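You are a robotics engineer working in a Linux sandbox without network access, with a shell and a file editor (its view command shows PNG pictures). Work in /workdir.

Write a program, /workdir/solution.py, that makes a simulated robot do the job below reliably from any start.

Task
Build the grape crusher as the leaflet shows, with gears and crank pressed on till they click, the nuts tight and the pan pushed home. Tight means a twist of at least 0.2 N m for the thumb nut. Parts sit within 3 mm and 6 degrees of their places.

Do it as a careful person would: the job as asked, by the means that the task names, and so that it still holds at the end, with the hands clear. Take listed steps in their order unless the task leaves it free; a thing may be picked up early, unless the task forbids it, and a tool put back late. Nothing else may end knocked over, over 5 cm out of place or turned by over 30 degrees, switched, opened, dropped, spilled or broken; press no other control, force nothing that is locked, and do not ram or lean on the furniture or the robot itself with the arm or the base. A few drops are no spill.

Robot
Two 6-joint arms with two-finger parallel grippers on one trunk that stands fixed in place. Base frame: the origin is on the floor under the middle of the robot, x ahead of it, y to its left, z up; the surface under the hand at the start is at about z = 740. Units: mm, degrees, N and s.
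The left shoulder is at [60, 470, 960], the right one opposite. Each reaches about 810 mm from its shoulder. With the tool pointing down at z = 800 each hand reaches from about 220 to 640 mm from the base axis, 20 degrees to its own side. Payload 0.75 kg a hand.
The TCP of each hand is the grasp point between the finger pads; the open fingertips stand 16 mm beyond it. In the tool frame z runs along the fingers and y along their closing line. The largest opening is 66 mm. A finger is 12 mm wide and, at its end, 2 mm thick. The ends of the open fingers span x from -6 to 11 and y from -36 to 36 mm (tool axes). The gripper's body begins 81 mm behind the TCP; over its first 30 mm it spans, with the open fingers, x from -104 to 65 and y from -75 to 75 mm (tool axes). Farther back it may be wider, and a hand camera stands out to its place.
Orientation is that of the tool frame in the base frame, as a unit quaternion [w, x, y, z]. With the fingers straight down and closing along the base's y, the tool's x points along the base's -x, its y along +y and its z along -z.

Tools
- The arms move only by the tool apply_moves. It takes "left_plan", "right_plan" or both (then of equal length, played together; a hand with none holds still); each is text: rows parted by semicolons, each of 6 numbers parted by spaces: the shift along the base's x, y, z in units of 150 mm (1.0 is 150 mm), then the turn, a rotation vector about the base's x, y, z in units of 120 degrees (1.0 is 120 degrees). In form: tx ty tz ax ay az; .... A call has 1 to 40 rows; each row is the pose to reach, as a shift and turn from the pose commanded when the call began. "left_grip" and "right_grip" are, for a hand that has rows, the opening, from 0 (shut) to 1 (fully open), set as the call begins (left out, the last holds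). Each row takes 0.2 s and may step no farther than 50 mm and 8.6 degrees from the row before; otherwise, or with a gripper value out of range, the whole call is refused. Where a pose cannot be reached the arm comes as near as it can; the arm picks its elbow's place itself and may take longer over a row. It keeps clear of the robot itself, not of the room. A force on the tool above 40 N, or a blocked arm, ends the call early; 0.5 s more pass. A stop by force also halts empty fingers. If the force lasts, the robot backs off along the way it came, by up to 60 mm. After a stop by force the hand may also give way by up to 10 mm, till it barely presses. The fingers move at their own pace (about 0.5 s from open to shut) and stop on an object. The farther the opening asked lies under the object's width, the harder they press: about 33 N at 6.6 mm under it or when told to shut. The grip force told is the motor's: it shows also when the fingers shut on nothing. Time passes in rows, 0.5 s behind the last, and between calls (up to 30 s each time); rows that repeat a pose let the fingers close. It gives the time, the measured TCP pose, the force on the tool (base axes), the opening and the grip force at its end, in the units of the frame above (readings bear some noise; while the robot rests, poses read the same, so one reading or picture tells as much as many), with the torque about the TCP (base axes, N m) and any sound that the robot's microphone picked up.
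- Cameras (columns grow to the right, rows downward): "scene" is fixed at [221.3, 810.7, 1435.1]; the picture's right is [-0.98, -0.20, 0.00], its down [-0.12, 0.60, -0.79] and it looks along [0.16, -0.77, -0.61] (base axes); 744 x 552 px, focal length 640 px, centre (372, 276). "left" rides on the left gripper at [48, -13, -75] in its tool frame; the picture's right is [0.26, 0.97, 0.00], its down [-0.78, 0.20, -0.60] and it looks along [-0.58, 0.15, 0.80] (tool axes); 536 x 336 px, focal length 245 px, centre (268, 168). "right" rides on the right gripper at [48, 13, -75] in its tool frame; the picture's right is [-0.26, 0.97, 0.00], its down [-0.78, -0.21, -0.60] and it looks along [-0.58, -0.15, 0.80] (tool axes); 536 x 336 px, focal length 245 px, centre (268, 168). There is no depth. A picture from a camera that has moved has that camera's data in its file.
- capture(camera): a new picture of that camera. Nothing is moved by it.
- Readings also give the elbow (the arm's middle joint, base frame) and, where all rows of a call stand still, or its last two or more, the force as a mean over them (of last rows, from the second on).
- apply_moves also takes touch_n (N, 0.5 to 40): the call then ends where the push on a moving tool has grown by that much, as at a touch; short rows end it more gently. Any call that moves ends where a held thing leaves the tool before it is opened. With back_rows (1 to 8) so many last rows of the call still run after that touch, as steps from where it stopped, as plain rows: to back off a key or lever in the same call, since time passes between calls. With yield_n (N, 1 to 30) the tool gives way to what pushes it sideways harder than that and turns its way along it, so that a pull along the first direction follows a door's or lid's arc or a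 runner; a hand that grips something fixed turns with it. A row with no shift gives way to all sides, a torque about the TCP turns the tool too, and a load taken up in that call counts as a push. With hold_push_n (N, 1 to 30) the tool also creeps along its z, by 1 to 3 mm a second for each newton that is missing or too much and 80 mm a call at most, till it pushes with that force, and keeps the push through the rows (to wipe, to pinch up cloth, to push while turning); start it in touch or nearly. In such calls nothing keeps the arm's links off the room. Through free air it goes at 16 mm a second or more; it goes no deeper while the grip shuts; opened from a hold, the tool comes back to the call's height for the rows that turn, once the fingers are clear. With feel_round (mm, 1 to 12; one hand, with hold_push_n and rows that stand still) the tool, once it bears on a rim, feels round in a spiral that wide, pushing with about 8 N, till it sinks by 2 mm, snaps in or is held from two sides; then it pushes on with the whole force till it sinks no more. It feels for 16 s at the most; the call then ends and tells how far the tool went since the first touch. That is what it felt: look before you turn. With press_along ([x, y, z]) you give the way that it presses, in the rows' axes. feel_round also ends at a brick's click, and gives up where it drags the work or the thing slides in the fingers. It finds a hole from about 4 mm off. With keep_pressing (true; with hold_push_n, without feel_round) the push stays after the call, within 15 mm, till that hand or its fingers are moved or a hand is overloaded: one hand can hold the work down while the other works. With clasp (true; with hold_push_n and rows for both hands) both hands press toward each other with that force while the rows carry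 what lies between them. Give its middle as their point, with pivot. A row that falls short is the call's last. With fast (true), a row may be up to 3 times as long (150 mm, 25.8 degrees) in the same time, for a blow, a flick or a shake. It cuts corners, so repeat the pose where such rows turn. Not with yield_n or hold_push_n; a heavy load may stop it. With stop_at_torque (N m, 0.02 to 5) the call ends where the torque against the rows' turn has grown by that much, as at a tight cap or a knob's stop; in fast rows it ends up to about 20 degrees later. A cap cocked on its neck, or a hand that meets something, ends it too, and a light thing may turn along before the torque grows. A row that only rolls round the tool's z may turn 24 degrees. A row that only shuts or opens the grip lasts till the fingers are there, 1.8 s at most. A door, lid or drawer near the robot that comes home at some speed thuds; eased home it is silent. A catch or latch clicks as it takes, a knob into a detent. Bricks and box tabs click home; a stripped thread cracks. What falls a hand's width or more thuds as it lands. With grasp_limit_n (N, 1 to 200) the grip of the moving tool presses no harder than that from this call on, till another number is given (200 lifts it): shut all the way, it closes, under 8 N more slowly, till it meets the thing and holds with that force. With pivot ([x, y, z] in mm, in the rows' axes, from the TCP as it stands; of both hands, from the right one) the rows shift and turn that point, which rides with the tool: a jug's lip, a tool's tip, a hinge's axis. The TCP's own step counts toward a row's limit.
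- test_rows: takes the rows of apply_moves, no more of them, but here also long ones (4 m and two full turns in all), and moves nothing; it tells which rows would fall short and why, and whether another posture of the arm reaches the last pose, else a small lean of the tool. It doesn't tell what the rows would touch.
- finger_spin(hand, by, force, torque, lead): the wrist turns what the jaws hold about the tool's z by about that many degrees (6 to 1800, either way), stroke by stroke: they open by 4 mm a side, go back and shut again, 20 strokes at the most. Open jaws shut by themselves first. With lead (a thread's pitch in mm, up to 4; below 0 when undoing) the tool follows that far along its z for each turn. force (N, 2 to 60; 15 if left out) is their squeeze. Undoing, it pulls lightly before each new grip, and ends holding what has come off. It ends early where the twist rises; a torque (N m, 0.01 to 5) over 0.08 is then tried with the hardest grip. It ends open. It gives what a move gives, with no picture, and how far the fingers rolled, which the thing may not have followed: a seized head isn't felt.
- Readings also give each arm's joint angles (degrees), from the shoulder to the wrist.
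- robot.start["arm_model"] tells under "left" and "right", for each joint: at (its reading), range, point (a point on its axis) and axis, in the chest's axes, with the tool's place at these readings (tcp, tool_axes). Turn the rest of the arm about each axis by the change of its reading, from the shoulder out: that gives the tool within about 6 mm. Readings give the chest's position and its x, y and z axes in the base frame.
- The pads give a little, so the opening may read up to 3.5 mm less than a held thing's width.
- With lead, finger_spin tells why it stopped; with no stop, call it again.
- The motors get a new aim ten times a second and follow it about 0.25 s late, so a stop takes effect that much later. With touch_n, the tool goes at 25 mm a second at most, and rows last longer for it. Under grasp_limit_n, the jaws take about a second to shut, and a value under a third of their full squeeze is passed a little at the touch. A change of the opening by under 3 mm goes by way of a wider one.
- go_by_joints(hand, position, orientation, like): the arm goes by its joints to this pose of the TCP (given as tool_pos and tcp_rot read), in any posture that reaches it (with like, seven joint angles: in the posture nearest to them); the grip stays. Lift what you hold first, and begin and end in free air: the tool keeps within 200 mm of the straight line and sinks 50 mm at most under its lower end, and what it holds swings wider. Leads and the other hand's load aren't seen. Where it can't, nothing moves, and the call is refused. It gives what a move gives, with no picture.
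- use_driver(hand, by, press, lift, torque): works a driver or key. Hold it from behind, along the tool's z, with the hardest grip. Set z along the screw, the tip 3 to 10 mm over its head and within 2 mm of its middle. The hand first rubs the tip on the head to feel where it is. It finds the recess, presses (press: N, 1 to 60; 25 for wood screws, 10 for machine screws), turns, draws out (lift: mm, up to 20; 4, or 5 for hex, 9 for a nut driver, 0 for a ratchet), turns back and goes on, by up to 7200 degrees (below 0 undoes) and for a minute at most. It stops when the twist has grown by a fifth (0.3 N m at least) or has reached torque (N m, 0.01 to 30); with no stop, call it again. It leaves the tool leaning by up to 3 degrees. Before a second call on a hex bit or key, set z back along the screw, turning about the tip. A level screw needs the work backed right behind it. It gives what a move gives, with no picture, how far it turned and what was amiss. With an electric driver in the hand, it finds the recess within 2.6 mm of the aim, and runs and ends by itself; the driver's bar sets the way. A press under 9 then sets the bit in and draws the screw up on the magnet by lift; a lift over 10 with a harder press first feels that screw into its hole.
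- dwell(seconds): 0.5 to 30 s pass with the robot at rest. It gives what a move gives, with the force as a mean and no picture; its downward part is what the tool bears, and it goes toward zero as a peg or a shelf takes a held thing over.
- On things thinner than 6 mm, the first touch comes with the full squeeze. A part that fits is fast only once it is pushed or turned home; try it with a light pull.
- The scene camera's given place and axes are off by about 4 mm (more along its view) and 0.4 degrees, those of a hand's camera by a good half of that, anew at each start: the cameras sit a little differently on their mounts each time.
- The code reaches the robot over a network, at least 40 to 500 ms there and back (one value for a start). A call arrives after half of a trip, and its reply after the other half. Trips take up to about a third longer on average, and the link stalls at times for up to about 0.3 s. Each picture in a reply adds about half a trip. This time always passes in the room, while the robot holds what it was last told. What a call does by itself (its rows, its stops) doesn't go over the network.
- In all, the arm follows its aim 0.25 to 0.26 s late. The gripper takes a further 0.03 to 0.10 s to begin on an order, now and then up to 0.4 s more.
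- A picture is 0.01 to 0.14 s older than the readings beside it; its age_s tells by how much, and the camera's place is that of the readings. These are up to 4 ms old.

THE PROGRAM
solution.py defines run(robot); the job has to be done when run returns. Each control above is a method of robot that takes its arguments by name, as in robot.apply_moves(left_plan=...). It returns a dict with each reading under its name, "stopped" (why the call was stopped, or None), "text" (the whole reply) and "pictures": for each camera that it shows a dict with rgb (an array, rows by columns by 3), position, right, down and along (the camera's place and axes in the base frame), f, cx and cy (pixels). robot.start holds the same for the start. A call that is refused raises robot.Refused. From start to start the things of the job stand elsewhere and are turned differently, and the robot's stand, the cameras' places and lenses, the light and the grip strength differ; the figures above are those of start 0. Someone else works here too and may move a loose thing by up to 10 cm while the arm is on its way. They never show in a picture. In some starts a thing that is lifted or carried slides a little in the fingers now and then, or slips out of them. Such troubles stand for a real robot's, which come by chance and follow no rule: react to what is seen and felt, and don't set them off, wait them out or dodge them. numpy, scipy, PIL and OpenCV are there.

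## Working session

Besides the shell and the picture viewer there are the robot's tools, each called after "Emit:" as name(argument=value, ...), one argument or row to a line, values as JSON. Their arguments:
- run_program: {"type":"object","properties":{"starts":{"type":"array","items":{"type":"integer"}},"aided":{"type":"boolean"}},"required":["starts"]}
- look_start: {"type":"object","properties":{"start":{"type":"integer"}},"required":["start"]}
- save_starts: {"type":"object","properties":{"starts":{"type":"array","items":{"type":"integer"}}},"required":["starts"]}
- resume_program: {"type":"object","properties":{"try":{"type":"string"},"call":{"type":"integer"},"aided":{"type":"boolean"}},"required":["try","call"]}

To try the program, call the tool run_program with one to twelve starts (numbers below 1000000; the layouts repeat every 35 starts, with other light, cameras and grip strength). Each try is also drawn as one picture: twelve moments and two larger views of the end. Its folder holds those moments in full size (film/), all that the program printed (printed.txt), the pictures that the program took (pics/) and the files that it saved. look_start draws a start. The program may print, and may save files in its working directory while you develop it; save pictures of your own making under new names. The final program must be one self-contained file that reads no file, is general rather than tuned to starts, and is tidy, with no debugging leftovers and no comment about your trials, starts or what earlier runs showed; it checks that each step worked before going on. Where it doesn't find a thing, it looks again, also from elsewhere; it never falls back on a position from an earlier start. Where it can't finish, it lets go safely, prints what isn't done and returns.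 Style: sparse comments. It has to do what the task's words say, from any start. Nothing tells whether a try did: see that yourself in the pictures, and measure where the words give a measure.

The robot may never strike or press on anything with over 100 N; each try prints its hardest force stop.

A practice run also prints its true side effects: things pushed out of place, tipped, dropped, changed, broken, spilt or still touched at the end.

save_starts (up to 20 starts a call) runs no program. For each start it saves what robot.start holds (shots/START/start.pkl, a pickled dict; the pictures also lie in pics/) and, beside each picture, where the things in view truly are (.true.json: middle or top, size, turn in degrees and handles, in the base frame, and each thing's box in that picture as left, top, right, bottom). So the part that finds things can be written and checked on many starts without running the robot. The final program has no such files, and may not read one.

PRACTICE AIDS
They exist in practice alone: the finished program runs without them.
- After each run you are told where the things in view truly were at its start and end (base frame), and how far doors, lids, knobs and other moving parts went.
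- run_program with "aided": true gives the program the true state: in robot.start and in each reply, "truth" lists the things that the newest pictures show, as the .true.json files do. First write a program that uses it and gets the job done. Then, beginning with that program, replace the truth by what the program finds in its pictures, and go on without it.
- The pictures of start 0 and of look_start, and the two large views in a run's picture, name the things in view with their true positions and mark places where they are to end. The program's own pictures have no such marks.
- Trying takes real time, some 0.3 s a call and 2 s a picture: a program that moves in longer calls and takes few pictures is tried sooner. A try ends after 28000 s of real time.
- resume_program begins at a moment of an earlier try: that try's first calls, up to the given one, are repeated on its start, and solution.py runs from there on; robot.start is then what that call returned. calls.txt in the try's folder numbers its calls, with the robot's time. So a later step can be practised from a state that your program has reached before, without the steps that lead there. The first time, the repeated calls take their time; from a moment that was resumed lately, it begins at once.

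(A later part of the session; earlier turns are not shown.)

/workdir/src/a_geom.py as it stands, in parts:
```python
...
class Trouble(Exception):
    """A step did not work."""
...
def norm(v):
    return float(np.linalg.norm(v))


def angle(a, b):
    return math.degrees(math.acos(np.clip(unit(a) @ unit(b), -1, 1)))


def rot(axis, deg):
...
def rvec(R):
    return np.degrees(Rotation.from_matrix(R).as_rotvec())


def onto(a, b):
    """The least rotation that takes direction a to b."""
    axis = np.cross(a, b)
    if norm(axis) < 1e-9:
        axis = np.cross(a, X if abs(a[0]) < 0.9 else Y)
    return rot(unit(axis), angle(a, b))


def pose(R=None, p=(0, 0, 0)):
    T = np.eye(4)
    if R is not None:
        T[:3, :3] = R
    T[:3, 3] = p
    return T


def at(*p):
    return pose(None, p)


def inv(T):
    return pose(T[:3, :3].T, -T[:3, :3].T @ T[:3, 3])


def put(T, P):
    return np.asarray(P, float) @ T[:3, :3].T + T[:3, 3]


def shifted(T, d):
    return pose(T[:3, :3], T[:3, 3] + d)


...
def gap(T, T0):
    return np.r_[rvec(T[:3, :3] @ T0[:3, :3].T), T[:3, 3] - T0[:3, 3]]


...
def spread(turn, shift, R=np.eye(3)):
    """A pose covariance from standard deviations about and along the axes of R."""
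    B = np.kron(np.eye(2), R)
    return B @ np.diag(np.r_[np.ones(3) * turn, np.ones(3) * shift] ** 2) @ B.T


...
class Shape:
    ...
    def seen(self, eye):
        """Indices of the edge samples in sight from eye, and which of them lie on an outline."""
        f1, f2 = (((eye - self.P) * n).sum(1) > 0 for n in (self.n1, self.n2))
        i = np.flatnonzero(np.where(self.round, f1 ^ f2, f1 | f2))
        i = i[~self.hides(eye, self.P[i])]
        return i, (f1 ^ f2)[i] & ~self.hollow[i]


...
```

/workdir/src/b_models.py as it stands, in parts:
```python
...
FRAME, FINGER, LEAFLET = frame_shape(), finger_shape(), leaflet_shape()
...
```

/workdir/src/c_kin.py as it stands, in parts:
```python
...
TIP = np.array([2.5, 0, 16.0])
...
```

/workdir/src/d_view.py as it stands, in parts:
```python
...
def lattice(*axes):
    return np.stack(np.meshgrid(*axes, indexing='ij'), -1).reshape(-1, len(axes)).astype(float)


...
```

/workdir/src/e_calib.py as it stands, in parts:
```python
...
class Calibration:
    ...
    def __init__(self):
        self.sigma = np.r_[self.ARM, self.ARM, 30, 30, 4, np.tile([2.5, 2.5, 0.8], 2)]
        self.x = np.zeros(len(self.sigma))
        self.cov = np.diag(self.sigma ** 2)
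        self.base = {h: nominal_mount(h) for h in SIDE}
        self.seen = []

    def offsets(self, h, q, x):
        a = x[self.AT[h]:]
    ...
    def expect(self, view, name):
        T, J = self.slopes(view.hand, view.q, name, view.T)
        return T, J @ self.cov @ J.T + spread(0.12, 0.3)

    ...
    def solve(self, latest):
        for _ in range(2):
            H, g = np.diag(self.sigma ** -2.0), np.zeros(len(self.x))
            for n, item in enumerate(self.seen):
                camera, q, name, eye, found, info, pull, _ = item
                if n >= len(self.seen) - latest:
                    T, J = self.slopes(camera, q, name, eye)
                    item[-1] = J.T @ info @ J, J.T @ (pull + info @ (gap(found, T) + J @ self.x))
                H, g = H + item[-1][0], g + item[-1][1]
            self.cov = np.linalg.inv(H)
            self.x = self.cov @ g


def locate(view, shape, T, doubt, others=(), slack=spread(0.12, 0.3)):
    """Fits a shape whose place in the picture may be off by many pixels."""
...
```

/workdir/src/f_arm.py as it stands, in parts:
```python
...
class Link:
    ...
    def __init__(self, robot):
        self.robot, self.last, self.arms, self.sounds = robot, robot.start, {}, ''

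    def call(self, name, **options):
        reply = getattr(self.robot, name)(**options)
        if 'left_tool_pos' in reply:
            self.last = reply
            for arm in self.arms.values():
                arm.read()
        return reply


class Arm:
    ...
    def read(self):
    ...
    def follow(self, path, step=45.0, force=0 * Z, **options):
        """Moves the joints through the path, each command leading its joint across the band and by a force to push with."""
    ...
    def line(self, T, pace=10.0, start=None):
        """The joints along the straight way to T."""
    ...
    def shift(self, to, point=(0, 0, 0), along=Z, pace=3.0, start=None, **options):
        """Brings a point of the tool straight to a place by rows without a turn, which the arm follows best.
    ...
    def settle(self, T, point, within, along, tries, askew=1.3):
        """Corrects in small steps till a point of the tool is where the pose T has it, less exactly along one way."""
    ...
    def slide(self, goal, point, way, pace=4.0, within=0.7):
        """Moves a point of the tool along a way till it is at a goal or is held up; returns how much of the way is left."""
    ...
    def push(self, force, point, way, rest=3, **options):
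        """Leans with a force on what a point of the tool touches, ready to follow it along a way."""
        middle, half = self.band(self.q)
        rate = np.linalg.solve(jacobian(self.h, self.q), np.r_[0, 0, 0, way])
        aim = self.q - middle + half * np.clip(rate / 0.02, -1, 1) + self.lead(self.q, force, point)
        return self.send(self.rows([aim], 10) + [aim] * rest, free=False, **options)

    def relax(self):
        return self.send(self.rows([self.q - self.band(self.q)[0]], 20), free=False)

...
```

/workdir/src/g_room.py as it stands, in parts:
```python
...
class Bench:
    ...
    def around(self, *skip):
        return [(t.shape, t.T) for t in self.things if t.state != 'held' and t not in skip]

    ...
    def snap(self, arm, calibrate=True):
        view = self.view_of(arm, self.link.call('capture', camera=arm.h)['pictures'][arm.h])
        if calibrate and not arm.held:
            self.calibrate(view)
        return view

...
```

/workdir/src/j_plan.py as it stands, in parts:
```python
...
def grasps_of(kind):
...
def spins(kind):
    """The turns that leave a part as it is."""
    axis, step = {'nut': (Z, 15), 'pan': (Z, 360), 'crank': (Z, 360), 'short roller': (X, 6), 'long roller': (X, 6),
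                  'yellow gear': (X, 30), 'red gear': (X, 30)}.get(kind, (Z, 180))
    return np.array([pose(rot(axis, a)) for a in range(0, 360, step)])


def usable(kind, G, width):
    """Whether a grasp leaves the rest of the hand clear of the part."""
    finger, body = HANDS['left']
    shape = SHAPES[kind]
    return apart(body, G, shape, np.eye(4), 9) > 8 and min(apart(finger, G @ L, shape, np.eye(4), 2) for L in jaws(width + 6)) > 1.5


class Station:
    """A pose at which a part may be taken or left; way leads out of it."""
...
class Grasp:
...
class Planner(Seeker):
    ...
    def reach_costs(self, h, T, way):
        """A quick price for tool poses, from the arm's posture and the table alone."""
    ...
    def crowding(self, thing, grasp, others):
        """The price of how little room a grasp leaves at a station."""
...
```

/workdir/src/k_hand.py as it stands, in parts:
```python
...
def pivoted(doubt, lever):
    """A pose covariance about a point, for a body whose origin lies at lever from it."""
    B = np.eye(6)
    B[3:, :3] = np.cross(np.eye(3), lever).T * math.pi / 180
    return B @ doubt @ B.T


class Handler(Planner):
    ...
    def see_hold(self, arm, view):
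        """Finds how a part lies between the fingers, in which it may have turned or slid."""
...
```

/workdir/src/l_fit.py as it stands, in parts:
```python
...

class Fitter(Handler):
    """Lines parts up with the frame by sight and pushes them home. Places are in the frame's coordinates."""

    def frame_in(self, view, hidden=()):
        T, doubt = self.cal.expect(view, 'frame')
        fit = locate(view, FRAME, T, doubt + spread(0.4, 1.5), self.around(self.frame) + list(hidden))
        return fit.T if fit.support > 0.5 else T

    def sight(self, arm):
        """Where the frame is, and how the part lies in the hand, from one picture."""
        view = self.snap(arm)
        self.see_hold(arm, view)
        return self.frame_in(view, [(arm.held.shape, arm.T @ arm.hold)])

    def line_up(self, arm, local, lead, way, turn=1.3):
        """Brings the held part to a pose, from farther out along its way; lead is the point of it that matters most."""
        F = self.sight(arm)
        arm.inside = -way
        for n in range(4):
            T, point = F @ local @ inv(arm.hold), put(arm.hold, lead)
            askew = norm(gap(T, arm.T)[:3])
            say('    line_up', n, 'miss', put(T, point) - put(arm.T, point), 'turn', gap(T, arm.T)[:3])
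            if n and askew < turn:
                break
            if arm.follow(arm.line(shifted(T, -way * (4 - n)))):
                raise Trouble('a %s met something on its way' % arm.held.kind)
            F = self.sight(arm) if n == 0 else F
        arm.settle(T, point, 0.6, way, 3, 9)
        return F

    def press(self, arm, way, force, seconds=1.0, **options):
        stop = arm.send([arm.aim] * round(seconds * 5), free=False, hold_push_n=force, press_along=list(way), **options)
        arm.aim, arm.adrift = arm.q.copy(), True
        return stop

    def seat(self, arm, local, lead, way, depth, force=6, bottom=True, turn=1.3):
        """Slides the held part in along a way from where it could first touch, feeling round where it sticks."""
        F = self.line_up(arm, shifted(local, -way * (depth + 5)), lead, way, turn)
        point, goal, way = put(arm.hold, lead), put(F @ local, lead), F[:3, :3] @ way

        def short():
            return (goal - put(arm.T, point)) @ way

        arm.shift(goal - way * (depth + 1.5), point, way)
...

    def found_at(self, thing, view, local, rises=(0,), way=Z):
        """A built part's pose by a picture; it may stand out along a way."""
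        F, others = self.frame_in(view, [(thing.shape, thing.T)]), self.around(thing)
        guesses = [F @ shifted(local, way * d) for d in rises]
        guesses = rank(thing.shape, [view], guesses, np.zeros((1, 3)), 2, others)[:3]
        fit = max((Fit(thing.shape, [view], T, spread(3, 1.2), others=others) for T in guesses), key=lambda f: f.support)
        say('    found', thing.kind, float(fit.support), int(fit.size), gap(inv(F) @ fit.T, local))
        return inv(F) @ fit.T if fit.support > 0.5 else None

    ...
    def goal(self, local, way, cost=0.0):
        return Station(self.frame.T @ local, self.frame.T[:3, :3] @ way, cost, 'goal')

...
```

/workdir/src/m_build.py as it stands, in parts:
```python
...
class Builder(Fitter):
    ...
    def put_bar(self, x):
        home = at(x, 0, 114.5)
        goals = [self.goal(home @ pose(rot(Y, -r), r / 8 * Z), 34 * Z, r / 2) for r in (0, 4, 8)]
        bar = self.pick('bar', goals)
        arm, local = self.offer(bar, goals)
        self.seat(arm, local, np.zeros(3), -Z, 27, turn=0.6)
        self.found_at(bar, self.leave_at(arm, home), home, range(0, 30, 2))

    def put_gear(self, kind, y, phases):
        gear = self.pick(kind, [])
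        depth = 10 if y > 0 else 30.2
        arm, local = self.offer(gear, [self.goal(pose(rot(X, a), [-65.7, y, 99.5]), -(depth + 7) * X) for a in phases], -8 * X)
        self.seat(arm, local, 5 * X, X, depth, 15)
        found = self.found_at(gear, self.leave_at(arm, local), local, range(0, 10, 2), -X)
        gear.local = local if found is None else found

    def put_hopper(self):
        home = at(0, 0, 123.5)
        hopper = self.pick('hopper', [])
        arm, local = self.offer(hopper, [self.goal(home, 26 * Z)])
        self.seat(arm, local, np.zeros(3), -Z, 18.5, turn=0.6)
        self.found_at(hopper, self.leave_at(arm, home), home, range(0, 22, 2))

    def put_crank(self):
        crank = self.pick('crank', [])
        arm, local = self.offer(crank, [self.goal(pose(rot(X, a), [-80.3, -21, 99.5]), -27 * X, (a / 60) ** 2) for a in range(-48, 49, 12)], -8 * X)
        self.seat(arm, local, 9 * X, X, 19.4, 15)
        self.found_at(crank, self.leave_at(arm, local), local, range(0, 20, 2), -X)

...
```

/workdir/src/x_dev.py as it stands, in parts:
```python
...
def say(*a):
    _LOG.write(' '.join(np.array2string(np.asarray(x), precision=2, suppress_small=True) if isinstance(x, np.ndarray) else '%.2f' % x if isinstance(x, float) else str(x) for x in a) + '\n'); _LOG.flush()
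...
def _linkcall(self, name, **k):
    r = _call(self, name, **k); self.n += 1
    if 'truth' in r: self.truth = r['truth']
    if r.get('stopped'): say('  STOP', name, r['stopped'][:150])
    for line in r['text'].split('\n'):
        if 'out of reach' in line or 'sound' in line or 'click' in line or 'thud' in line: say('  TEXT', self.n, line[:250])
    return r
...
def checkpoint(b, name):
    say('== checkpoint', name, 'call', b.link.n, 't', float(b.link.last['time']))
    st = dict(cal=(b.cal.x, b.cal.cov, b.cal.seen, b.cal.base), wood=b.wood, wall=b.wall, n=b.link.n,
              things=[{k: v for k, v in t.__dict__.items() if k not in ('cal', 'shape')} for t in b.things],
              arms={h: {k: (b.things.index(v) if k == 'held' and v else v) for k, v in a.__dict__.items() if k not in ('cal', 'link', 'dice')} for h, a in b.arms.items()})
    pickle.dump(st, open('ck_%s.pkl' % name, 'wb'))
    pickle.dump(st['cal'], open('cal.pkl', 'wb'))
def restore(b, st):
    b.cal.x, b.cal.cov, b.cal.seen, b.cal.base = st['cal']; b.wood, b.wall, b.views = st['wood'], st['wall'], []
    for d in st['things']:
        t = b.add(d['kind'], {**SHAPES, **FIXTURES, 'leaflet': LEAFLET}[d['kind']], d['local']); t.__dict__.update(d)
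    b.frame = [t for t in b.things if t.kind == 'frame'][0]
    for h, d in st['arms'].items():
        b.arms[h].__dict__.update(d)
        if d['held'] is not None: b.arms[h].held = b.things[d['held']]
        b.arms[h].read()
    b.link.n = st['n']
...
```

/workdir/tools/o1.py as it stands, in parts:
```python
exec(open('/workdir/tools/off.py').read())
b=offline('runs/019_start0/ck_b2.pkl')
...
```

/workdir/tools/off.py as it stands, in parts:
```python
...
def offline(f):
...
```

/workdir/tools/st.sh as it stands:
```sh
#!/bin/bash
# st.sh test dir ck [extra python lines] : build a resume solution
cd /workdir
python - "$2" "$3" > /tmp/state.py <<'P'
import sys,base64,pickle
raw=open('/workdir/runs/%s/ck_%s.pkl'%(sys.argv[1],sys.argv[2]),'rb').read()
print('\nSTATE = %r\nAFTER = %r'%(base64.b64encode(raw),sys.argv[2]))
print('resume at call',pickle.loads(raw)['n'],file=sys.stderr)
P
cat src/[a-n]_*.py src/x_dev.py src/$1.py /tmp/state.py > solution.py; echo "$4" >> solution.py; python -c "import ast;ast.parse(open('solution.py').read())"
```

```bash
cd /workdir && python - <<'E'
s=open('src/f_arm.py').read()
s=s.replace('''        self.robot, self.last, self.arms, self.sounds = robot, robot.start, {}, \'\'
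''','''        self.robot, self.last, self.arms, self.clicks = robot, robot.start, {}, 0
''')
s=s.replace('''        if 'left_tool_pos' in reply:''','''        self.clicks += sum('click' in line for line in reply['text'].splitlines() if line.startswith('heard'))
        if 'left_tool_pos' in reply:''')
open('src/f_arm.py','w').write(s)

s=open('src/e_calib.py').read()
s=s.replace('''        self.seen = []

    def offsets''','''        self.seen, self.prior = [], (self.x, self.cov)

    def loosen(self, name, shift, turn):
        """Allows for a fixture having been moved since it was last seen."""
        k = self.AT[name] + np.arange(3)
        self.cov = self.cov.copy()
        self.cov[k, k] += np.square([shift, shift, turn])
        self.seen, self.prior = [], (self.x, self.cov)

    def offsets''')
s=s.replace('''            H, g = np.diag(self.sigma ** -2.0), np.zeros(len(self.x))
''','''            H = np.linalg.inv(self.prior[1])
            g = H @ self.prior[0]
''')
s=s.replace('''        self.sigma = np.r_[self.ARM, self.ARM, 30, 30, 4, np.tile([2.5, 2.5, 0.8], 2)]
        self.x = np.zeros(len(self.sigma))
        self.cov = np.diag(self.sigma ** 2)
''','''        self.cov = np.diag(np.r_[self.ARM, self.ARM, 30, 30, 4, np.tile([2.5, 2.5, 0.8], 2)] ** 2)
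        self.x = np.zeros(len(self.cov))
''')
open('src/e_calib.py','w').write(s)

s=open('src/x_dev.py').read()
s=s.replace("st = dict(cal=(b.cal.x, b.cal.cov, b.cal.seen, b.cal.base),","st = dict(prior=b.cal.prior, cal=(b.cal.x, b.cal.cov, b.cal.seen, b.cal.base),")
s=s.replace("    for d in st['things']:","    b.cal.prior = st.get('prior', b.cal.prior)\n    for d in st['things']:")
s=s.replace("if 'out of reach' in line or 'sound' in line or 'click' in line or 'thud' in line:","if 'out of reach' in line or line.startswith('heard'):")
open('src/x_dev.py','w').write(s)

s=open('src/l_fit.py').read()
a=s.index("    def frame_in("); b=s.index("    def found_at(")
s=s[:a]+'''    def frame_in(self, view, hidden=()):
        """The frame's pose as a view has it."""
        T, doubt = self.cal.expect(view, 'frame')
        doubt = doubt + pivoted(spread(0.25, 0.8), T[:3, 3] - put(T, 110 * Z))
        fit = locate(view, FRAME, T, doubt, self.around(self.frame) + list(hidden))
        return fit.T if fit.support > 0.5 else T

    def sight(self, arm):
        """Where the frame is, and how the part lies in the hand, from one picture."""
        view = self.snap(arm)
        self.see_hold(arm, view)
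        return self.frame_in(view, [(arm.held.shape, arm.T @ arm.hold)])

    def line_up(self, arm, goal, point, way, turn):
        """Brings the held part to a pose; one point of the tool matters most, and along a way it matters least."""
        T = goal @ inv(arm.hold)
        for _ in range(4):
            if norm(gap(T, arm.T)[:3]) < turn and norm(put(T, point) - put(arm.T, point)) < 7:
                break
            if arm.follow(arm.line(shifted(T, -1.5 * way))):
                raise Trouble('a %s met something on its way' % arm.held.kind)
        arm.settle(T, point, 0.5, way, 4, 9)

    def seat(self, arm, local, lead, way, depth, turn=1.3, short=1.0):
        """Slides the held part along a way to a pose from where it could first touch; where it sticks, it is tried beside."""
        F, tried, out = self.sight(arm), [], depth
        arm.inside = -F[:3, :3] @ way
        if arm.follow(arm.line(F @ shifted(local, -way * (depth + 6)) @ inv(arm.hold))):
            raise Trouble('a %s met something on its way' % arm.held.kind)
        F = self.sight(arm)
        for _ in range(12):
            aside, point, ahead = untried(tried, way), put(arm.hold, lead), F[:3, :3] @ way
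            self.line_up(arm, F @ shifted(local, aside - way * (out + 2.5)), point, ahead, turn)
            say('    peck from', gap(inv(F) @ arm.T @ arm.hold, local), 'aside', aside)
            left = arm.slide(put(F, put(local, lead) + aside), point, ahead, within=0.7 * short)
            miss = put(inv(F) @ arm.T, point) - put(local, lead)
            F = self.sight(arm)
            off = gap(inv(F) @ arm.T @ arm.hold, local)
            say('    peck to', miss, 'left', float(left), 'seen', off, arm.force)
            if left < short + 0.5 and -off[3:] @ way < short + 1.5 and norm(off[:3]) < 3 + 3 * turn:
                return F
            stuck = min(max(left, -off[3:] @ way), depth)
            tried, out = (tried if stuck > out - 3 else []) + [miss - way * (miss @ way)], stuck
            arm.shift(arm.T[:3, 3] - ahead * (out + 2.5 - left), along=ahead, free=False)
        raise Trouble('a %s does not go in' % arm.held.kind)

    def click_on(self, arm, F, local, lead):
        """Pushes the held part along its shaft, harder and harder, till it clicks."""
        clicks, point, way = self.link.clicks, put(arm.hold, lead), F[:3, 0]
        for force in (5, 8, 11, 14, 17, 20, 23):
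            arm.push(force * (way - 0.25 * Z), point, way)
            say('    push', force, gap(inv(F) @ arm.T @ arm.hold, local), arm.force, self.link.clicks - clicks)
            if self.link.clicks > clicks:
                break
        arm.relax()
        self.cal.loosen('frame', 3, 1.5)
        return self.link.clicks > clicks

'''+s[b:]
s=s.replace('''

class Fitter(Handler):''','''

def untried(tried, way):
    """The likeliest place of a hole, across a way, after it was missed at some places."""
    P = lattice(*[np.arange(-3, 3.1, 0.2)] * 2, [0]) @ onto(Z, way).T
    apart = np.linalg.norm(P[:, None] - np.reshape(tried, (-1, 3)), axis=2)
    weight = (1 + (P * P).sum(1) / 1.5) ** -2.5 * (1 - 0.8 * np.exp(-(apart / 0.8) ** 4)).prod(1)
    return P[(np.exp(-((P[:, None] - P) ** 2).sum(2) / 0.5) @ weight).argmax()]


class Fitter(Handler):''')
open('src/l_fit.py','w').write(s)

s=open('src/m_build.py').read()
s=s.replace("self.seat(arm, local, np.zeros(3), -Z, 27, turn=0.6)","self.seat(arm, local, np.zeros(3), -Z, 27, turn=0.4)")
s=s.replace("self.seat(arm, local, np.zeros(3), -Z, 18.5, turn=0.6)","self.seat(arm, local, np.zeros(3), -Z, 18.5, turn=0.4)")
s=s.replace("        self.seat(arm, local, 5 * X, X, depth, 15)\n","        F = self.seat(arm, local, 5 * X, X, depth, short=4)\n        self.click_on(arm, F, local, 5 * X)\n")
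s=s.replace("        self.seat(arm, local, 9 * X, X, 19.4, 15)\n","        F = self.seat(arm, local, 9 * X, X, 19.4, short=6)\n        self.click_on(arm, F, local, 9 * X)\n")
open('src/m_build.py','w').write(s)
E
ls runs/021_start9/ck_*; tools/st.sh t8 021_start9 long "SKIP=('bar0','bar1','hopper')"
```

```text
runs/021_start9/ck_block0.pkl
runs/021_start9/ck_block1.pkl
runs/021_start9/ck_block2.pkl
runs/021_start9/ck_block3.pkl
runs/021_start9/ck_long.pkl
runs/021_start9/ck_pan.pkl
runs/021_start9/ck_short.pkl
runs/021_start9/ck_stock.pklresume at call 324
```

```bash
cd /workdir && cat tools/off.py; cat > tools/p4.py <<'E'
exec(open('/workdir/tools/off.py').read())
b=offline(sys.argv[1])
print('frame',b.frame.T[:3,3])
for t in b.things: print(t.kind,t.state,t.T[:3,3],t.T[2,:3], round(rvec(t.T[:3,:3])[2]))
for x in (50,-50):
    home=at(x,0,114.5)
    goals=[b.goal(home @ pose(rot(Y, -r), r / 8 * Z), 34 * Z, r / 2) for r in (0, 4, 8)]
    for t in b.things:
        if t.kind=='bar':
            gl=[g for g in grasps_of('bar') if usable('bar',*g[:2])]
            for name,st in (('goal',goals[0]),('start',Station(t.T,25*Z,0,'start'))):
                res=[]
                for arm in b.arms.values():
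                    for G,w,c in gl:
                        for S in spins('bar'):
                            T=st.T@S@G
                            r=b.reach_costs(arm.h,T[None],st.way)[0]
                            if np.isfinite(r):
                                cr=b.crowding(t,Grasp(arm,T,w,st),b.around(t))
                                res.append((r+cr,r,arm.h,w,round(angle(T[:3,2],-Z)),put(inv(st.T)@T,TIP).round()))
                res.sort(key=lambda r:r[0])
                print(x,name,t.T[:3,3],len(res),sum(np.isfinite(r[0]) for r in res),[(round(float(r[0]),1),)+r[2:] for r in res[:4]])
E
python tools/p4.py runs/021_start9/ck_long.pkl
```

```text
exec(open('/workdir/tools/dev2.py').read())
def say(*a): print(*a)
def leg(g): return '%s:%s/w%d/lean%d' % (g.station.role, g.arm.h[0], g.width, angle(g.T[:3, 2], -Z))
_x=open('/workdir/src/x_dev.py').read(); exec(_x[_x.index('def restore'):].split('\n#--')[0])
class Still(Exception): pass
def offline(f):
    st=pickle.load(open(f,'rb')); start={}
    for h,d in st['arms'].items():
        T=fk(h,d['q']); x,y,z,w=Rotation.from_matrix(T[:3,:3]).as_quat()
        start.update({h+'_tcp_rot':[w,x,y,z],h+'_tool_pos':T[:3,3],h+'_joint angles':np.insert(d['q'],2,0),h+'_force':[0,0,0],h+'_wrist_torque':[0,0,0],h+'_gripper_width':d['width']})
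    R=type('R',(),dict(start=start))(); b=Builder(R); restore(b,st)
    for a in b.arms.values():
        def follow(path,*x,a=a,**k): a.q=np.array(path[-1]); print('  follow',a.h,len(path),a.T[:3,3])
        a.follow=follow; a.set_posture=lambda q:None
    return b
frame [533.81  -0.08 740.  ]
frame fixed [533.81  -0.08 740.  ] [0. 0. 1.] 0
leaflet fixed [749.43  11.36 741.56] [-0.   -0.01  1.  ] 0
roller board fixed [ 465.31 -195.07  740.  ] [0. 0. 1.] 0
hopper board fixed [418.31 255.56 740.  ] [0. 0. 1.] -7
short roller built [533.82  20.92 839.5 ] [0. 0. 1.] 0
long roller built [533.8  -21.08 839.5 ] [0. 0. 1.] 0
yellow gear loose [ 507.71 -331.21  795.3 ] [0. 0. 1.] 0
red gear loose [ 507.66 -395.21  795.3 ] [0. 0. 1.] 0
crank loose [430.81 254.01 820.5 ] [0. 0. 1.] -7
hopper loose [593.3  361.55 748.74] [-0.03 -0.01  1.  ] 167
pan built [527.81  -0.07 770.6 ] [0. 0. 1.] 0
bar loose [ 563.43 -468.59  747.99] [-0.02  0.01  1.  ] 70
bar loose [ 652.53 -173.27  748.81] [0.01 0.01 1.  ] 179
nut loose [ 700.5  -256.99  748.65] [-0.03 -0.01  1.  ] -1
nut loose [ 305.54 -188.57  747.6 ] [0.01 0.03 1.  ] 1
nut loose [ 485.26 -331.57  759.02] [0.14 0.   0.99] 0
block built [583.82  20.91 835.3 ] [0. 0. 1.] 0
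nut loose [ 319.73 -376.09  746.33] [-0.04 -0.08  1.  ] 0
block built [483.82  20.94 835.3 ] [0. 0. 1.] 0
block built [483.8  -21.06 835.3 ] [0. 0. 1.] 0
block built [583.8  -21.09 835.3 ] [0. 0. 1.] 0
50 goal [ 563.43 -468.59  747.99] 62 30 [(1.0, 'left', 14, 48, array([-0., 57.,  2.])), (1.0, 'left', 14, 54, array([-0., 56.,  2.])), (1.1, 'right', 14, 48, array([ -0., -57.,   2.])), (1.1, 'right', 14, 54, array([ -0., -56.,   2.]))]
50 start [ 563.43 -468.59  747.99] 180 100 [(0.0, 'right', 14, 1, array([-0., 20.,  0.])), (0.0, 'right', 14, 1, array([-0., 20.,  0.])), (0.0, 'right', 14, 1, array([-0.,  0.,  0.])), (0.0, 'right', 14, 1, array([-0.,  0.,  0.]))]
50 goal [ 652.53 -173.27  748.81] 62 30 [(1.0, 'left', 14, 48, array([-0., 57.,  2.])), (1.0, 'left', 14, 54, array([-0., 56.,  2.])), (1.1, 'right', 14, 48, array([ -0., -57.,   2.])), (1.1, 'right', 14, 54, array([ -0., -56.,   2.]))]
50 start [ 652.53 -173.27  748.81] 0 0 []
-50 goal [ 563.43 -468.59  747.99] 222 115 [(0.5, 'left', 14, 12, array([-0., 59.,  0.])), (0.5, 'right', 14, 12, array([  0., -59.,   0.])), (0.5, 'right', 14, 18, array([  0., -59.,   0.])), (0.5, 'left', 14, 18, array([ 0., 59.,  0.]))]
-50 start [ 563.43 -468.59  747.99] 180 100 [(0.0, 'right', 14, 1, array([-0., 20.,  0.])), (0.0, 'right', 14, 1, array([-0., 20.,  0.])), (0.0, 'right', 14, 1, array([-0.,  0.,  0.])), (0.0, 'right', 14, 1, array([-0.,  0.,  0.]))]
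-50 goal [ 652.53 -173.27  748.81] 222 115 [(0.5, 'left', 14, 12, array([-0., 59.,  0.])), (0.5, 'right', 14, 12, array([  0., -59.,   0.])), (0.5, 'right', 14, 18, array([  0., -59.,   0.])), (0.5, 'left', 14, 18, array([ 0., 59.,  0.]))]
-50 start [ 652.53 -173.27  748.81] 0 0 []
```

Emit:
resume_program(
  try="021_start9",
  call=324,
  aided=true,
)

```text
start 9: the program ran to its end; ended at 1265 s after 459 calls; force stops 0; side effects: crusher red gear is still touched; picture: runs/028_start9/film.png
truly, at the start (base frame, mm): mash pan middle [363.0, 454.0, 773.0], turned -3.0 degrees; bearing block middle [291.0, 40.0, 748.0], turned -92.0 degrees; bearing block middle [398.0, -54.0, 748.0], turned -119.0 degrees; bearing block middle [373.0, 136.0, 748.0], turned 26.0 degrees; bearing block middle [533.0, 130.0, 748.0], turned -22.0 degrees; short shaft roller middle [454.0, -194.0, 776.0], turned -90.0 degrees; long shaft roller middle [444.0, -264.0, 776.0], turned -90.0 degrees; clamp bar middle [649.0, -172.0, 749.0], turned -90.0 degrees; clamp bar middle [559.0, -468.0, 749.0], turned -20.0 degrees; hopper middle [587.0, 362.0, 776.0], turned -103.0 degrees; gear middle [502.0, -330.0, 795.0], turned -90.0 degrees; gear middle [502.0, -394.0, 795.0], turned -90.0 degrees; crank middle [413.0, 254.0, 798.0], turned -97.0 degrees; thumb nut middle [697.0, -256.0, 748.0], turned 110.0 degrees; thumb nut middle [316.0, -375.0, 748.0], turned 0.0 degrees; thumb nut middle [301.0, -188.0, 748.0], turned -58.0 degrees
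truly, at the end (base frame, mm): mash pan middle [509.0, 0.0, 772.0], turned -90.0 degrees; bearing block middle [479.0, -21.0, 836.0], turned -90.0 degrees; bearing block middle [479.0, 22.0, 836.0], turned 90.0 degrees; bearing block middle [579.0, -20.0, 836.0], turned -90.0 degrees; short shaft roller middle [524.0, 22.0, 841.0], turned -90.0 degrees; long shaft roller middle [512.0, -21.0, 841.0], turned -90.0 degrees; clamp bar middle [649.0, -172.0, 749.0], turned -90.0 degrees; clamp bar middle [559.0, -468.0, 749.0], turned -20.0 degrees; hopper middle [587.0, 362.0, 776.0], turned -103.0 degrees; gear middle [464.0, 22.0, 841.0], turned -90.0 degrees; gear middle [430.0, -20.0, 842.0], turned -92.0 degrees; crank middle [413.0, 254.0, 798.0], turned -97.0 degrees; thumb nut middle [697.0, -256.0, 748.0], turned 110.0 degrees; thumb nut middle [316.0, -375.0, 748.0], turned 0.0 degrees; thumb nut middle [301.0, -188.0, 748.0], turned -58.0 degrees; thumb nut middle [480.0, -331.0, 759.0], turned -65.0 degrees
```

```bash
cd /workdir; grep -v "view\|cal " runs/028_start9/log.txt | cut -c1-220; cat tools/p2.py; ls runs/017_start*/ -d | wc -l; ls runs/017_start3 | head -20
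```

```text
  plan yellow gear loose [ 507.71 -331.21  795.3 ] 2.14 [('start:r/w45/lean51', 'goal:r/w45/lean50')] 
  close_on yellow gear width 44.80 of 45.40 miss [ 0.    0.55  0.17  0.74 -0.99 -1.27] [-1.1  0.3  0.6] 
    hold yellow gear sup 0.82 size 716 change [ 1.41 -0.21  1.91 -0.2  -0.15 -0.04] width 44.70
  plan yellow gear held [ 507.03 -330.85  794.4 ] 1.50 [('start:r/w45/lean51', 'goal:r/w45/lean50')] 
    peck from [  0.24  -0.06   0.09 -12.75   0.01   0.04] aside [ 0.  0. -0.]
    peck to [-2.16 -0.04  0.53] left 2.16 seen [-0.13 -0.32  0.1  -2.11 -0.21  0.46] [-3.9 -7.5  1.2]
  TEXT 344 heard: snap
    push 5 [ 0.2  -0.37  0.04  1.05 -0.6   0.37] [-5.9 -1.6  2.6] 0
    push 8 [ 0.27 -0.36  0.05  1.27 -0.42  0.28] [-12.1  -3.4   5. ] 0
    push 11 [ 0.29 -0.36  0.07  1.45 -0.35  0.18] [-13.5   3.3   6.8] 0
    push 14 [ 0.29 -0.36  0.05  1.54 -0.25  0.17] [-19.2  -3.7   5.9] 0
  STOP apply_moves stopped in row 5 (right hand): the arm was blocked (hand on something outside); the commanded pose is now the measured one
    push 17 [ 0.28 -0.43  0.05  0.99 -0.38  0.59] [-0.9 -5.1 -0.7] 0
  STOP apply_moves stopped in row 12 (right hand): the arm was blocked (hand on something outside); the commanded pose is now the measured one
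    push 20 [ 0.51  0.   -0.15  1.22 -0.17  0.92] [-1.6 -5.2  0.1] 0
  STOP apply_moves stopped in row 12 (right hand): the arm was blocked (hand on something outside); the commanded pose is now the measured one
    push 23 [ 0.95  0.09 -0.31  1.31  0.03  0.9 ] [-3.1 -6.1 -0.6] 0
    found yellow gear 0.80 543 [-0.81  0.37 -0.73  0.22  0.74  1.33]
== checkpoint yellow call 354 t 745.80
  plan red gear loose [ 507.66 -395.18  795.3 ] 3.02 [('start:r/w45/lean24', 'goal:r/w45/lean57')] 
  close_on red gear width 44.40 of 45.40 miss [ 0.62  0.09 -0.    2.08 -0.16 -0.92] [-0.9 -0.4  0.7] 
    hold red gear sup 0.78 size 641 change [ 1.52  0.42  0.76  1.17 -0.15  0.86] width 44.40
  plan red gear held [ 507.56 -394.45  795.16] 1.98 [('start:r/w45/lean24', 'goal:r/w45/lean56')] 
    peck from [  0.19  -0.15   0.41 -32.76   0.12   0.42] aside [ 0.  0. -0.]
    peck to [-30.68   0.39   0.84] left 30.68 seen [ -0.23   0.51  -0.27 -30.7    0.24   0.94] [ 1.   0.7 -1.2]
    peck from [ -0.33   0.45   0.32 -33.21  -0.39  -0.11] aside [ 0.   0.  -0.2]
    peck to [-31.77  -0.16   0.73] left 31.77 seen [ -0.41   0.33   0.17 -31.81  -0.1    0.94] [-1.9 -0.5 -1.5]
    peck from [ -0.09   0.25  -0.3  -33.45  -1.77  -0.57] aside [ 0.   0.  -0.4]
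    peck to [-33.38   0.42   0.5 ] left 33.38 seen [ -0.51   0.34  -0.03 -33.34   0.77   0.32] [-1.7 -0.8 -1.5]
    peck from [ -0.27   0.22  -0.02 -34.84   0.05  -0.32] aside [ 0.  -0.2 -0.4]
    peck to [-35.58   0.73  -0.27] left 35.58 seen [ -0.23   0.01   0.38 -35.25   0.27  -0.32] [ 0.1  1.8 -0.6]
    peck from [ -0.15   0.27   0.01 -34.54  -0.72  -0.16] aside [ 0.  -0.4 -0.4]
    peck to [-33.69  -0.37   0.4 ] left 33.69 seen [  0.12   0.41  -0.34 -34.18  -0.16   0.51] [ 0.6 -0.3 -0.2]
    peck from [ -0.11   0.43  -0.25 -35.01  -0.18   0.04] aside [ 0.  -0.4 -0.6]
    peck to [-35.43   0.15   0.04] left 35.43 seen [ -0.45   0.17   0.02 -35.26  -0.11   0.3 ] [ 0.5 -0.1 -1.3]
    peck from [ -0.22   0.25  -0.13 -36.51  -1.56  -0.75] aside [ 0.  -0.4 -0.8]
    peck to [-35.94  -1.08   0.21] left 35.94 seen [ -0.43   0.24  -0.15 -36.37  -1.71  -0.52] [ 3.1  2.  -1.5]
    peck from [ -0.84   0.39   0.34 -36.49  -0.18   0.25] aside [ 0.  -0.4 -0.8]
    peck to [-35.96   0.06   0.74] left 35.96 seen [ -0.86   0.6    0.33 -35.49   0.82   1.55] [-1.  -1.3  0. ]
    peck from [ -1.19   0.69   0.07 -35.95  -1.37  -0.27] aside [ 0.  -0.4 -0.8]
    peck to [-35.46  -0.45   1.17] left 35.46 seen [ -1.13   0.54   0.06 -35.53  -0.78   1.12] [-0.5 -1.5 -0.7]
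    peck from [ -0.61   0.29  -0.11 -36.2   -0.     2.02] aside [ 0.  -0.4 -0.8]
    peck to [-37.21  -0.97   0.32] left 37.21 seen [ -1.38   0.61   0.02 -37.01  -0.46   0.45] [-0.4 -1.3 -1.3]
    peck from [ -1.1    0.42  -0.25 -37.48  -0.74   0.33] aside [ 0.  -0.2 -1. ]
    peck to [-36.72   0.9    1.92] left 36.72 seen [ -1.     0.32   0.04 -36.94   0.39   2.  ] [-2.5 -2.3  0.6]
    peck from [ -0.78   0.36  -0.02 -38.82  -0.55   0.45] aside [ 0.  -0.2 -1. ]
    peck to [-39.71  -0.86  -0.11] left 39.71 seen [ -0.92   0.38   0.19 -39.79  -1.47  -0.15] [-0.1 -0.8  0.6]
TROUBLE red a red gear does not go in
  regain done t 892.10 
  plan red gear held [ 507.56 -394.45  795.16] 2.03 [('start:r/w45/lean24', 'goal:r/w45/lean56')] 
    peck from [ -0.1    0.75  -0.32 -31.58  -0.63   0.71] aside [ 0.  0. -0.]
    peck to [-30.36   0.37   1.74] left 30.36 seen [  0.29   0.79  -1.14 -30.32   0.28   2.18] [ 2.3  2.4 -1.7]
    peck from [ -0.05   0.93  -0.49 -32.44   0.28   1.31] aside [ 0.  0. -0.]
    peck to [-29.35   1.38  -1.48] left 29.35 seen [ -0.44   1.14   0.35 -29.53   1.25  -1.33] [-5.3 -3.4 -1.7]
    peck from [  0.94   0.48  -1.01 -25.94  -2.03   0.3 ] aside [ 0.  0. -0.]
    peck to [-25.43   0.15   0.73] left 25.43 seen [  0.24   0.93  -1.13 -25.21   0.43   0.99] [ 1.1  0.1 -0.8]
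    peck from [  0.22   0.73  -0.44 -27.69   0.32   0.51] aside [ 0.   0.  -0.2]
    peck to [-27.37   0.18   0.64] left 27.37 seen [ -0.05   0.68  -0.2  -27.41  -0.26   0.57] [-1.4 -0.9 -1.1]
    peck from [  0.34   0.88  -1.16 -28.53  -0.07   0.11] aside [ 0.   0.  -0.4]
    peck to [-28.88   0.6    0.59] left 28.88 seen [  0.51   0.54  -0.98 -28.88   1.1    0.7 ] [ 0.2 -0.5 -0.8]
    peck from [  0.2    0.7   -0.43 -29.29   0.07   0.01] aside [ 0.  -0.2 -0.4]
    peck to [-28.76  -0.05   0.35] left 28.76 seen [  0.05   0.82  -0.69 -28.81  -0.14   0.44] [ 0.4 -0.5 -1.2]
    peck from [  0.42   0.67  -0.95 -30.73  -0.15  -0.3 ] aside [ 0.   0.  -0.6]
    peck to [-31.3    0.55  -0.1 ] left 31.30 seen [  0.6    0.6   -1.09 -31.18   0.58  -0.36] [0.8 0.  0.6]
    peck from [  0.32   0.38  -0.33 -31.94   0.01  -0.75] aside [ 0.  -0.4 -0.6]
    peck to [-30.5   -0.71  -0.3 ] left 30.50 seen [  0.84   0.4   -0.91 -30.59  -0.4   -0.22] [0.7 0.1 1. ]
    peck from [  0.68   0.21  -0.37 -31.7    0.11  -0.75] aside [ 0.   0.2 -1. ]
    peck to [-30.9   -0.18  -0.1 ] left 30.90 seen [  0.67   0.27  -0.77 -30.92  -0.29  -0.22] [-0.4  0.   0.2]
    peck from [  0.64   0.42  -0.58 -31.65  -0.27  -1.  ] aside [ 0.   0.2 -1. ]
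    peck to [-30.76  -0.74  -0.63] left 30.76 seen [  0.95   0.3   -0.93 -30.79  -0.43  -0.46] [ 1.1  1.3 -0.4]
    peck from [  0.66   0.06  -0.34 -32.14  -0.52  -1.54] aside [ 0.   0.4 -1. ]
    peck to [-31.63  -0.96  -1.59] left 31.63 seen [  0.85   0.27  -0.74 -31.66  -1.14  -1.6 ] [ 0.3 -0.2  1. ]
    peck from [  0.82   0.41  -0.9  -34.4    0.22  -2.74] aside [ 0.   0.6 -1. ]
    peck to [-28.66   1.06   1.5 ] left 28.66 seen [  0.54   0.56  -0.84 -28.47   1.21   1.69] [ 1.4  1.4 -1.5]
TROUBLE red a red gear does not go in
  regain done t 1005.80 
  plan red gear held [ 507.56 -394.45  795.16] 2.06 [('start:r/w45/lean24', 'goal:r/w45/lean56')] 
    peck from [ -0.36   0.42  -0.07 -34.09   0.05   0.21] aside [ 0.  0. -0.]
    peck to [-23.85   0.05   1.  ] left 23.85 seen [ -0.66   0.92  -0.48 -23.96  -0.17   1.47] [-1.4 -0.5 -2.4]
    peck from [  0.36   0.02  -0.19 -26.38  -0.29   0.17] aside [ 0.   0.  -0.2]
    peck to [-23.16   0.63   0.24] left 23.16 seen [  0.17  -0.21   0.87 -22.92   0.05   0.22] [-0.3  1.2  3.1]
    peck from [ -1.08   0.72   0.33 -25.    -0.58   0.29] aside [ 0.  -0.2 -0.2]
    peck to [-24.99  -0.49   0.42] left 24.99 seen [ -1.33   0.97   0.38 -25.09   0.1    0.49] [ 0.4 -1.  -1.6]
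    peck from [ -0.06  -0.19   0.83 -30.06   0.19   0.15] aside [ 0.   0.  -0.6]
    peck to [-28.98  -0.12   0.37] left 28.98 seen [  0.04   0.     0.29 -29.19  -0.27   0.23] [ 1.1  0.3 -0.7]
    peck from [ -0.06  -0.31   0.92 -32.89  -0.84  -1.74] aside [ 0.   0.  -0.6]
    peck to [-30.28   0.3   -0.08] left 30.28 seen [ -0.58   0.03   0.79 -30.1    0.21  -0.14] [-2.2 -0.6 -1.2]
    peck from [  0.33  -0.49   0.1  -33.2   -0.75  -1.44] aside [ 0.  -0.4 -0.8]
    peck to [-29.02  -0.26   0.57] left 29.02 seen [ -0.25   0.2    0.29 -29.03  -0.04   0.81] [ 0.4 -0.8  0.3]
    peck from [  0.15  -0.27   0.05 -33.32  -0.06  -0.99] aside [ 0.  -0.4 -0.8]
    peck to [-33.59  -2.44  -3.2 ] left 33.59 seen [ -0.25   0.03   0.57 -33.71  -2.86  -3.5 ] [-0.8 -1.4 -1.6]
    peck from [ -0.18  -0.06   0.9  -32.61  -0.62  -0.75] aside [ 0.  -0.4 -0.8]
    peck to [-30.7   -0.2    0.57] left 30.70 seen [ -0.37   0.15   0.79 -30.17  -0.29   0.8 ] [-0.7  0.  -2. ]
    peck from [  0.19  -0.03   0.21 -34.77  -0.47  -1.14] aside [ 0.  -0.4 -0.8]
    peck to [-35.8    0.52  -0.42] left 35.80 seen [  0.22  -0.65   0.91 -36.2    1.17  -0.96] [-0.3 -0.3 -0.2]
    peck from [  0.29  -0.33   0.53 -33.03  -0.85  -0.76] aside [ 0.  -0.6 -0.8]
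    peck to [-32.13  -0.88  -0.01] left 32.13 seen [  0.64  -0.43   0.22 -32.41  -1.58   0.16] [1.  0.  0.5]
    peck from [  0.51  -0.32   0.25 -33.84  -0.53  -0.55] aside [ 0.  -0.4 -1. ]
    peck to [-33.86  -0.26  -0.38] left 33.86 seen [  0.45  -0.3    0.3  -33.68   0.15  -0.35] [0.8 1.  0.6]
    peck from [  0.32  -0.15   0.27 -34.16  -0.09  -0.75] aside [ 0.  -0.2 -1.2]
    peck to [-34.55   0.1   -0.85] left 34.55 seen [  0.18  -0.28   0.55 -34.56   0.23  -0.94] [ 0.  -1.   0.3]
TROUBLE red a red gear does not go in
  regain done t 1131.20 
  plan red gear held [ 507.56 -394.45  795.16] 2.10 [('start:r/w45/lean24', 'goal:r/w45/lean56')] 
    peck from [  0.88   0.85  -0.9  -33.56   0.09  -0.11] aside [ 0.  0. -0.]
    peck to [-21.58  -0.23   0.97] left 21.58 seen [ -0.28   0.97  -0.21 -21.59  -0.84   1.95] [ 0.4  1.1 -1.6]
    peck from [  0.44   0.75  -0.08 -19.39   0.32   0.35] aside [ 0.   0.  -0.2]
    peck to [-18.98   0.28   0.52] left 18.98 seen [  0.1    0.5   -0.27 -19.13   0.01   0.58] [-0.3  0.5  0.7]
    peck from [  0.44   0.19  -1.39 -21.33  -0.62   0.07] aside [ 0.  -0.2 -0.4]
    hold red gear sup 0.80 size 610 change [ 0.14 -3.63 -0.93 -1.04  0.04 -0.32] width 44.60
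    peck to [-22.11   0.23   0.63] left 22.11 seen [  0.49   1.65   2.11 -23.25   1.08   0.14] [ 2.7  0.8 -0.1]
    peck from [  0.21  -0.83   1.89 -29.4    2.6   -2.37] aside [ 0.  -0.2 -0.4]
    peck to [-16.73   0.81   0.13] left 16.73 seen [ -0.32   0.27   1.33 -17.03   0.06   0.65] [-0.5 -0.6  2.7]
    peck from [ -0.34   0.01   0.16 -19.47   0.12   0.58] aside [ 0.  -0.2 -0. ]
    peck to [-19.8    0.02   0.64] left 19.80 seen [ -0.52   0.23   0.83 -19.92  -0.32   0.62] [-0.6  0.2 -0.3]
    peck from [  0.1    0.07  -0.25 -21.18  -1.44   0.28] aside [ 0.  -0.2 -0.4]
    peck to [-21.77  -0.95   0.52] left 21.77 seen [ -0.12   0.06  -0.26 -21.64  -0.81   0.55] [ 1.6 -0.5  0.6]
    peck from [  0.29  -0.19  -0.17 -25.    -0.2    0.02] aside [ 0.  -0.2 -0.4]
    peck to [-25.63   0.38   0.15] left 25.63 seen [  0.6    0.22  -0.5  -25.58   1.1   -0.01] [ 0.8 -2.8  3.3]
    peck from [  1.28  -0.17  -0.37 -28.31  -0.16  -0.84] aside [ 0.  -0.2 -0.6]
    peck to [-28.98   0.04  -0.71] left 28.98 seen [  1.46  -0.57  -0.41 -28.91   0.43  -0.94] [3.2 1.3 3. ]
    peck from [  0.36  -0.44  -0.18 -31.9   -0.62  -0.4 ] aside [ 0.  -0.8 -0.4]
    hold red gear sup 0.80 size 655 change [ 0.01  1.3  -0.13  0.32  0.    0.17] width 44.60
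    peck to [-30.45  -0.73  -0.51] left 30.45 seen [ -0.33  -0.56  -1.12 -30.02  -0.55  -0.38] [-0.3 -0.1 -3.4]
    peck from [  0.13  -0.94  -1.33 -34.36   0.7   -0.93] aside [ 0.   0.8 -1. ]
    hold red gear sup 0.84 size 651 change [-0.25  2.98  0.96  0.83 -0.03  0.31] width 44.60
    peck to [-33.58   0.16  -0.59] left 33.58 seen [  0.42  -1.75  -4.73 -32.78  -0.3   -0.86] [ 0.5 -0.5 -0.8]
    peck from [  0.07   0.37  -0.4  -32.86   0.3    1.78] aside [-0.   0.2  1.4]
    peck to [-32.79  -0.11   1.56] left 32.79 seen [ -0.2    0.78  -0.83 -32.76   0.48   1.4 ] [ 1.2  1.2 -0.8]
    peck from [ -0.58   1.47  -0.79 -36.29   2.18  -0.36] aside [ 0.   1.2 -0.8]
    peck to [-33.47   0.4    0.58] left 33.47 seen [ -1.1    1.37  -0.27 -33.36   0.56   0.98] [-0.7 -1.3 -2. ]
TROUBLE red a red gear does not go in
GAVE UP red
exec(open('/workdir/tools/dev2.py').read())
def say(*a): print(*a)
class FA:
    def __init__(s,h): s.h=h; s.held=None; s.q=PARKED
def fake(x,y):
    b=Builder.__new__(Builder); b.cal=Calibration(); b.things=[]; b.cal.base['frame']=at(x,y,740); b.frame=b.add('frame',FRAME,np.eye(4),'frame'); b.wall=y+WALL
    b.add('leaflet',LEAFLET,at(180,0,0),'frame'); b.arms={h:FA(h) for h in SIDE}; return b
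def leg(g): return '%s:%s/w%d/lean%d' % (g.station.role, g.arm.h[0], g.width, angle(g.T[:3, 2], -Z))
if __name__=='__main__':
    b=fake(510,-50)
    for p,yaw in (((349,-38),29),((623,200),89),((472,389),-45)):
        t=b.add('block',SHAPES['block'],b.laid(SHAPES['block'],rot(Z,yaw),np.array(p,float)),None,'loose')
        goals=[b.goal(at(50,21,95.3),34*Z),b.goal(at(50,21,118.3),11*Z,3)]
        t0=time.time(); r=b.plan(t,goals); print(r[1],[(leg(a),leg(c)) for a,c in r[0] or []],time.time()-t0)
        t0=time.time(); st=b.stopovers(t); r=b.plan(t,goals,st); print(len(st),r[1],[(leg(a),leg(c)) for a,c in r[0] or []],time.time()-t0)
12ls: cannot access 'runs/017_start3': No such file or directory
```

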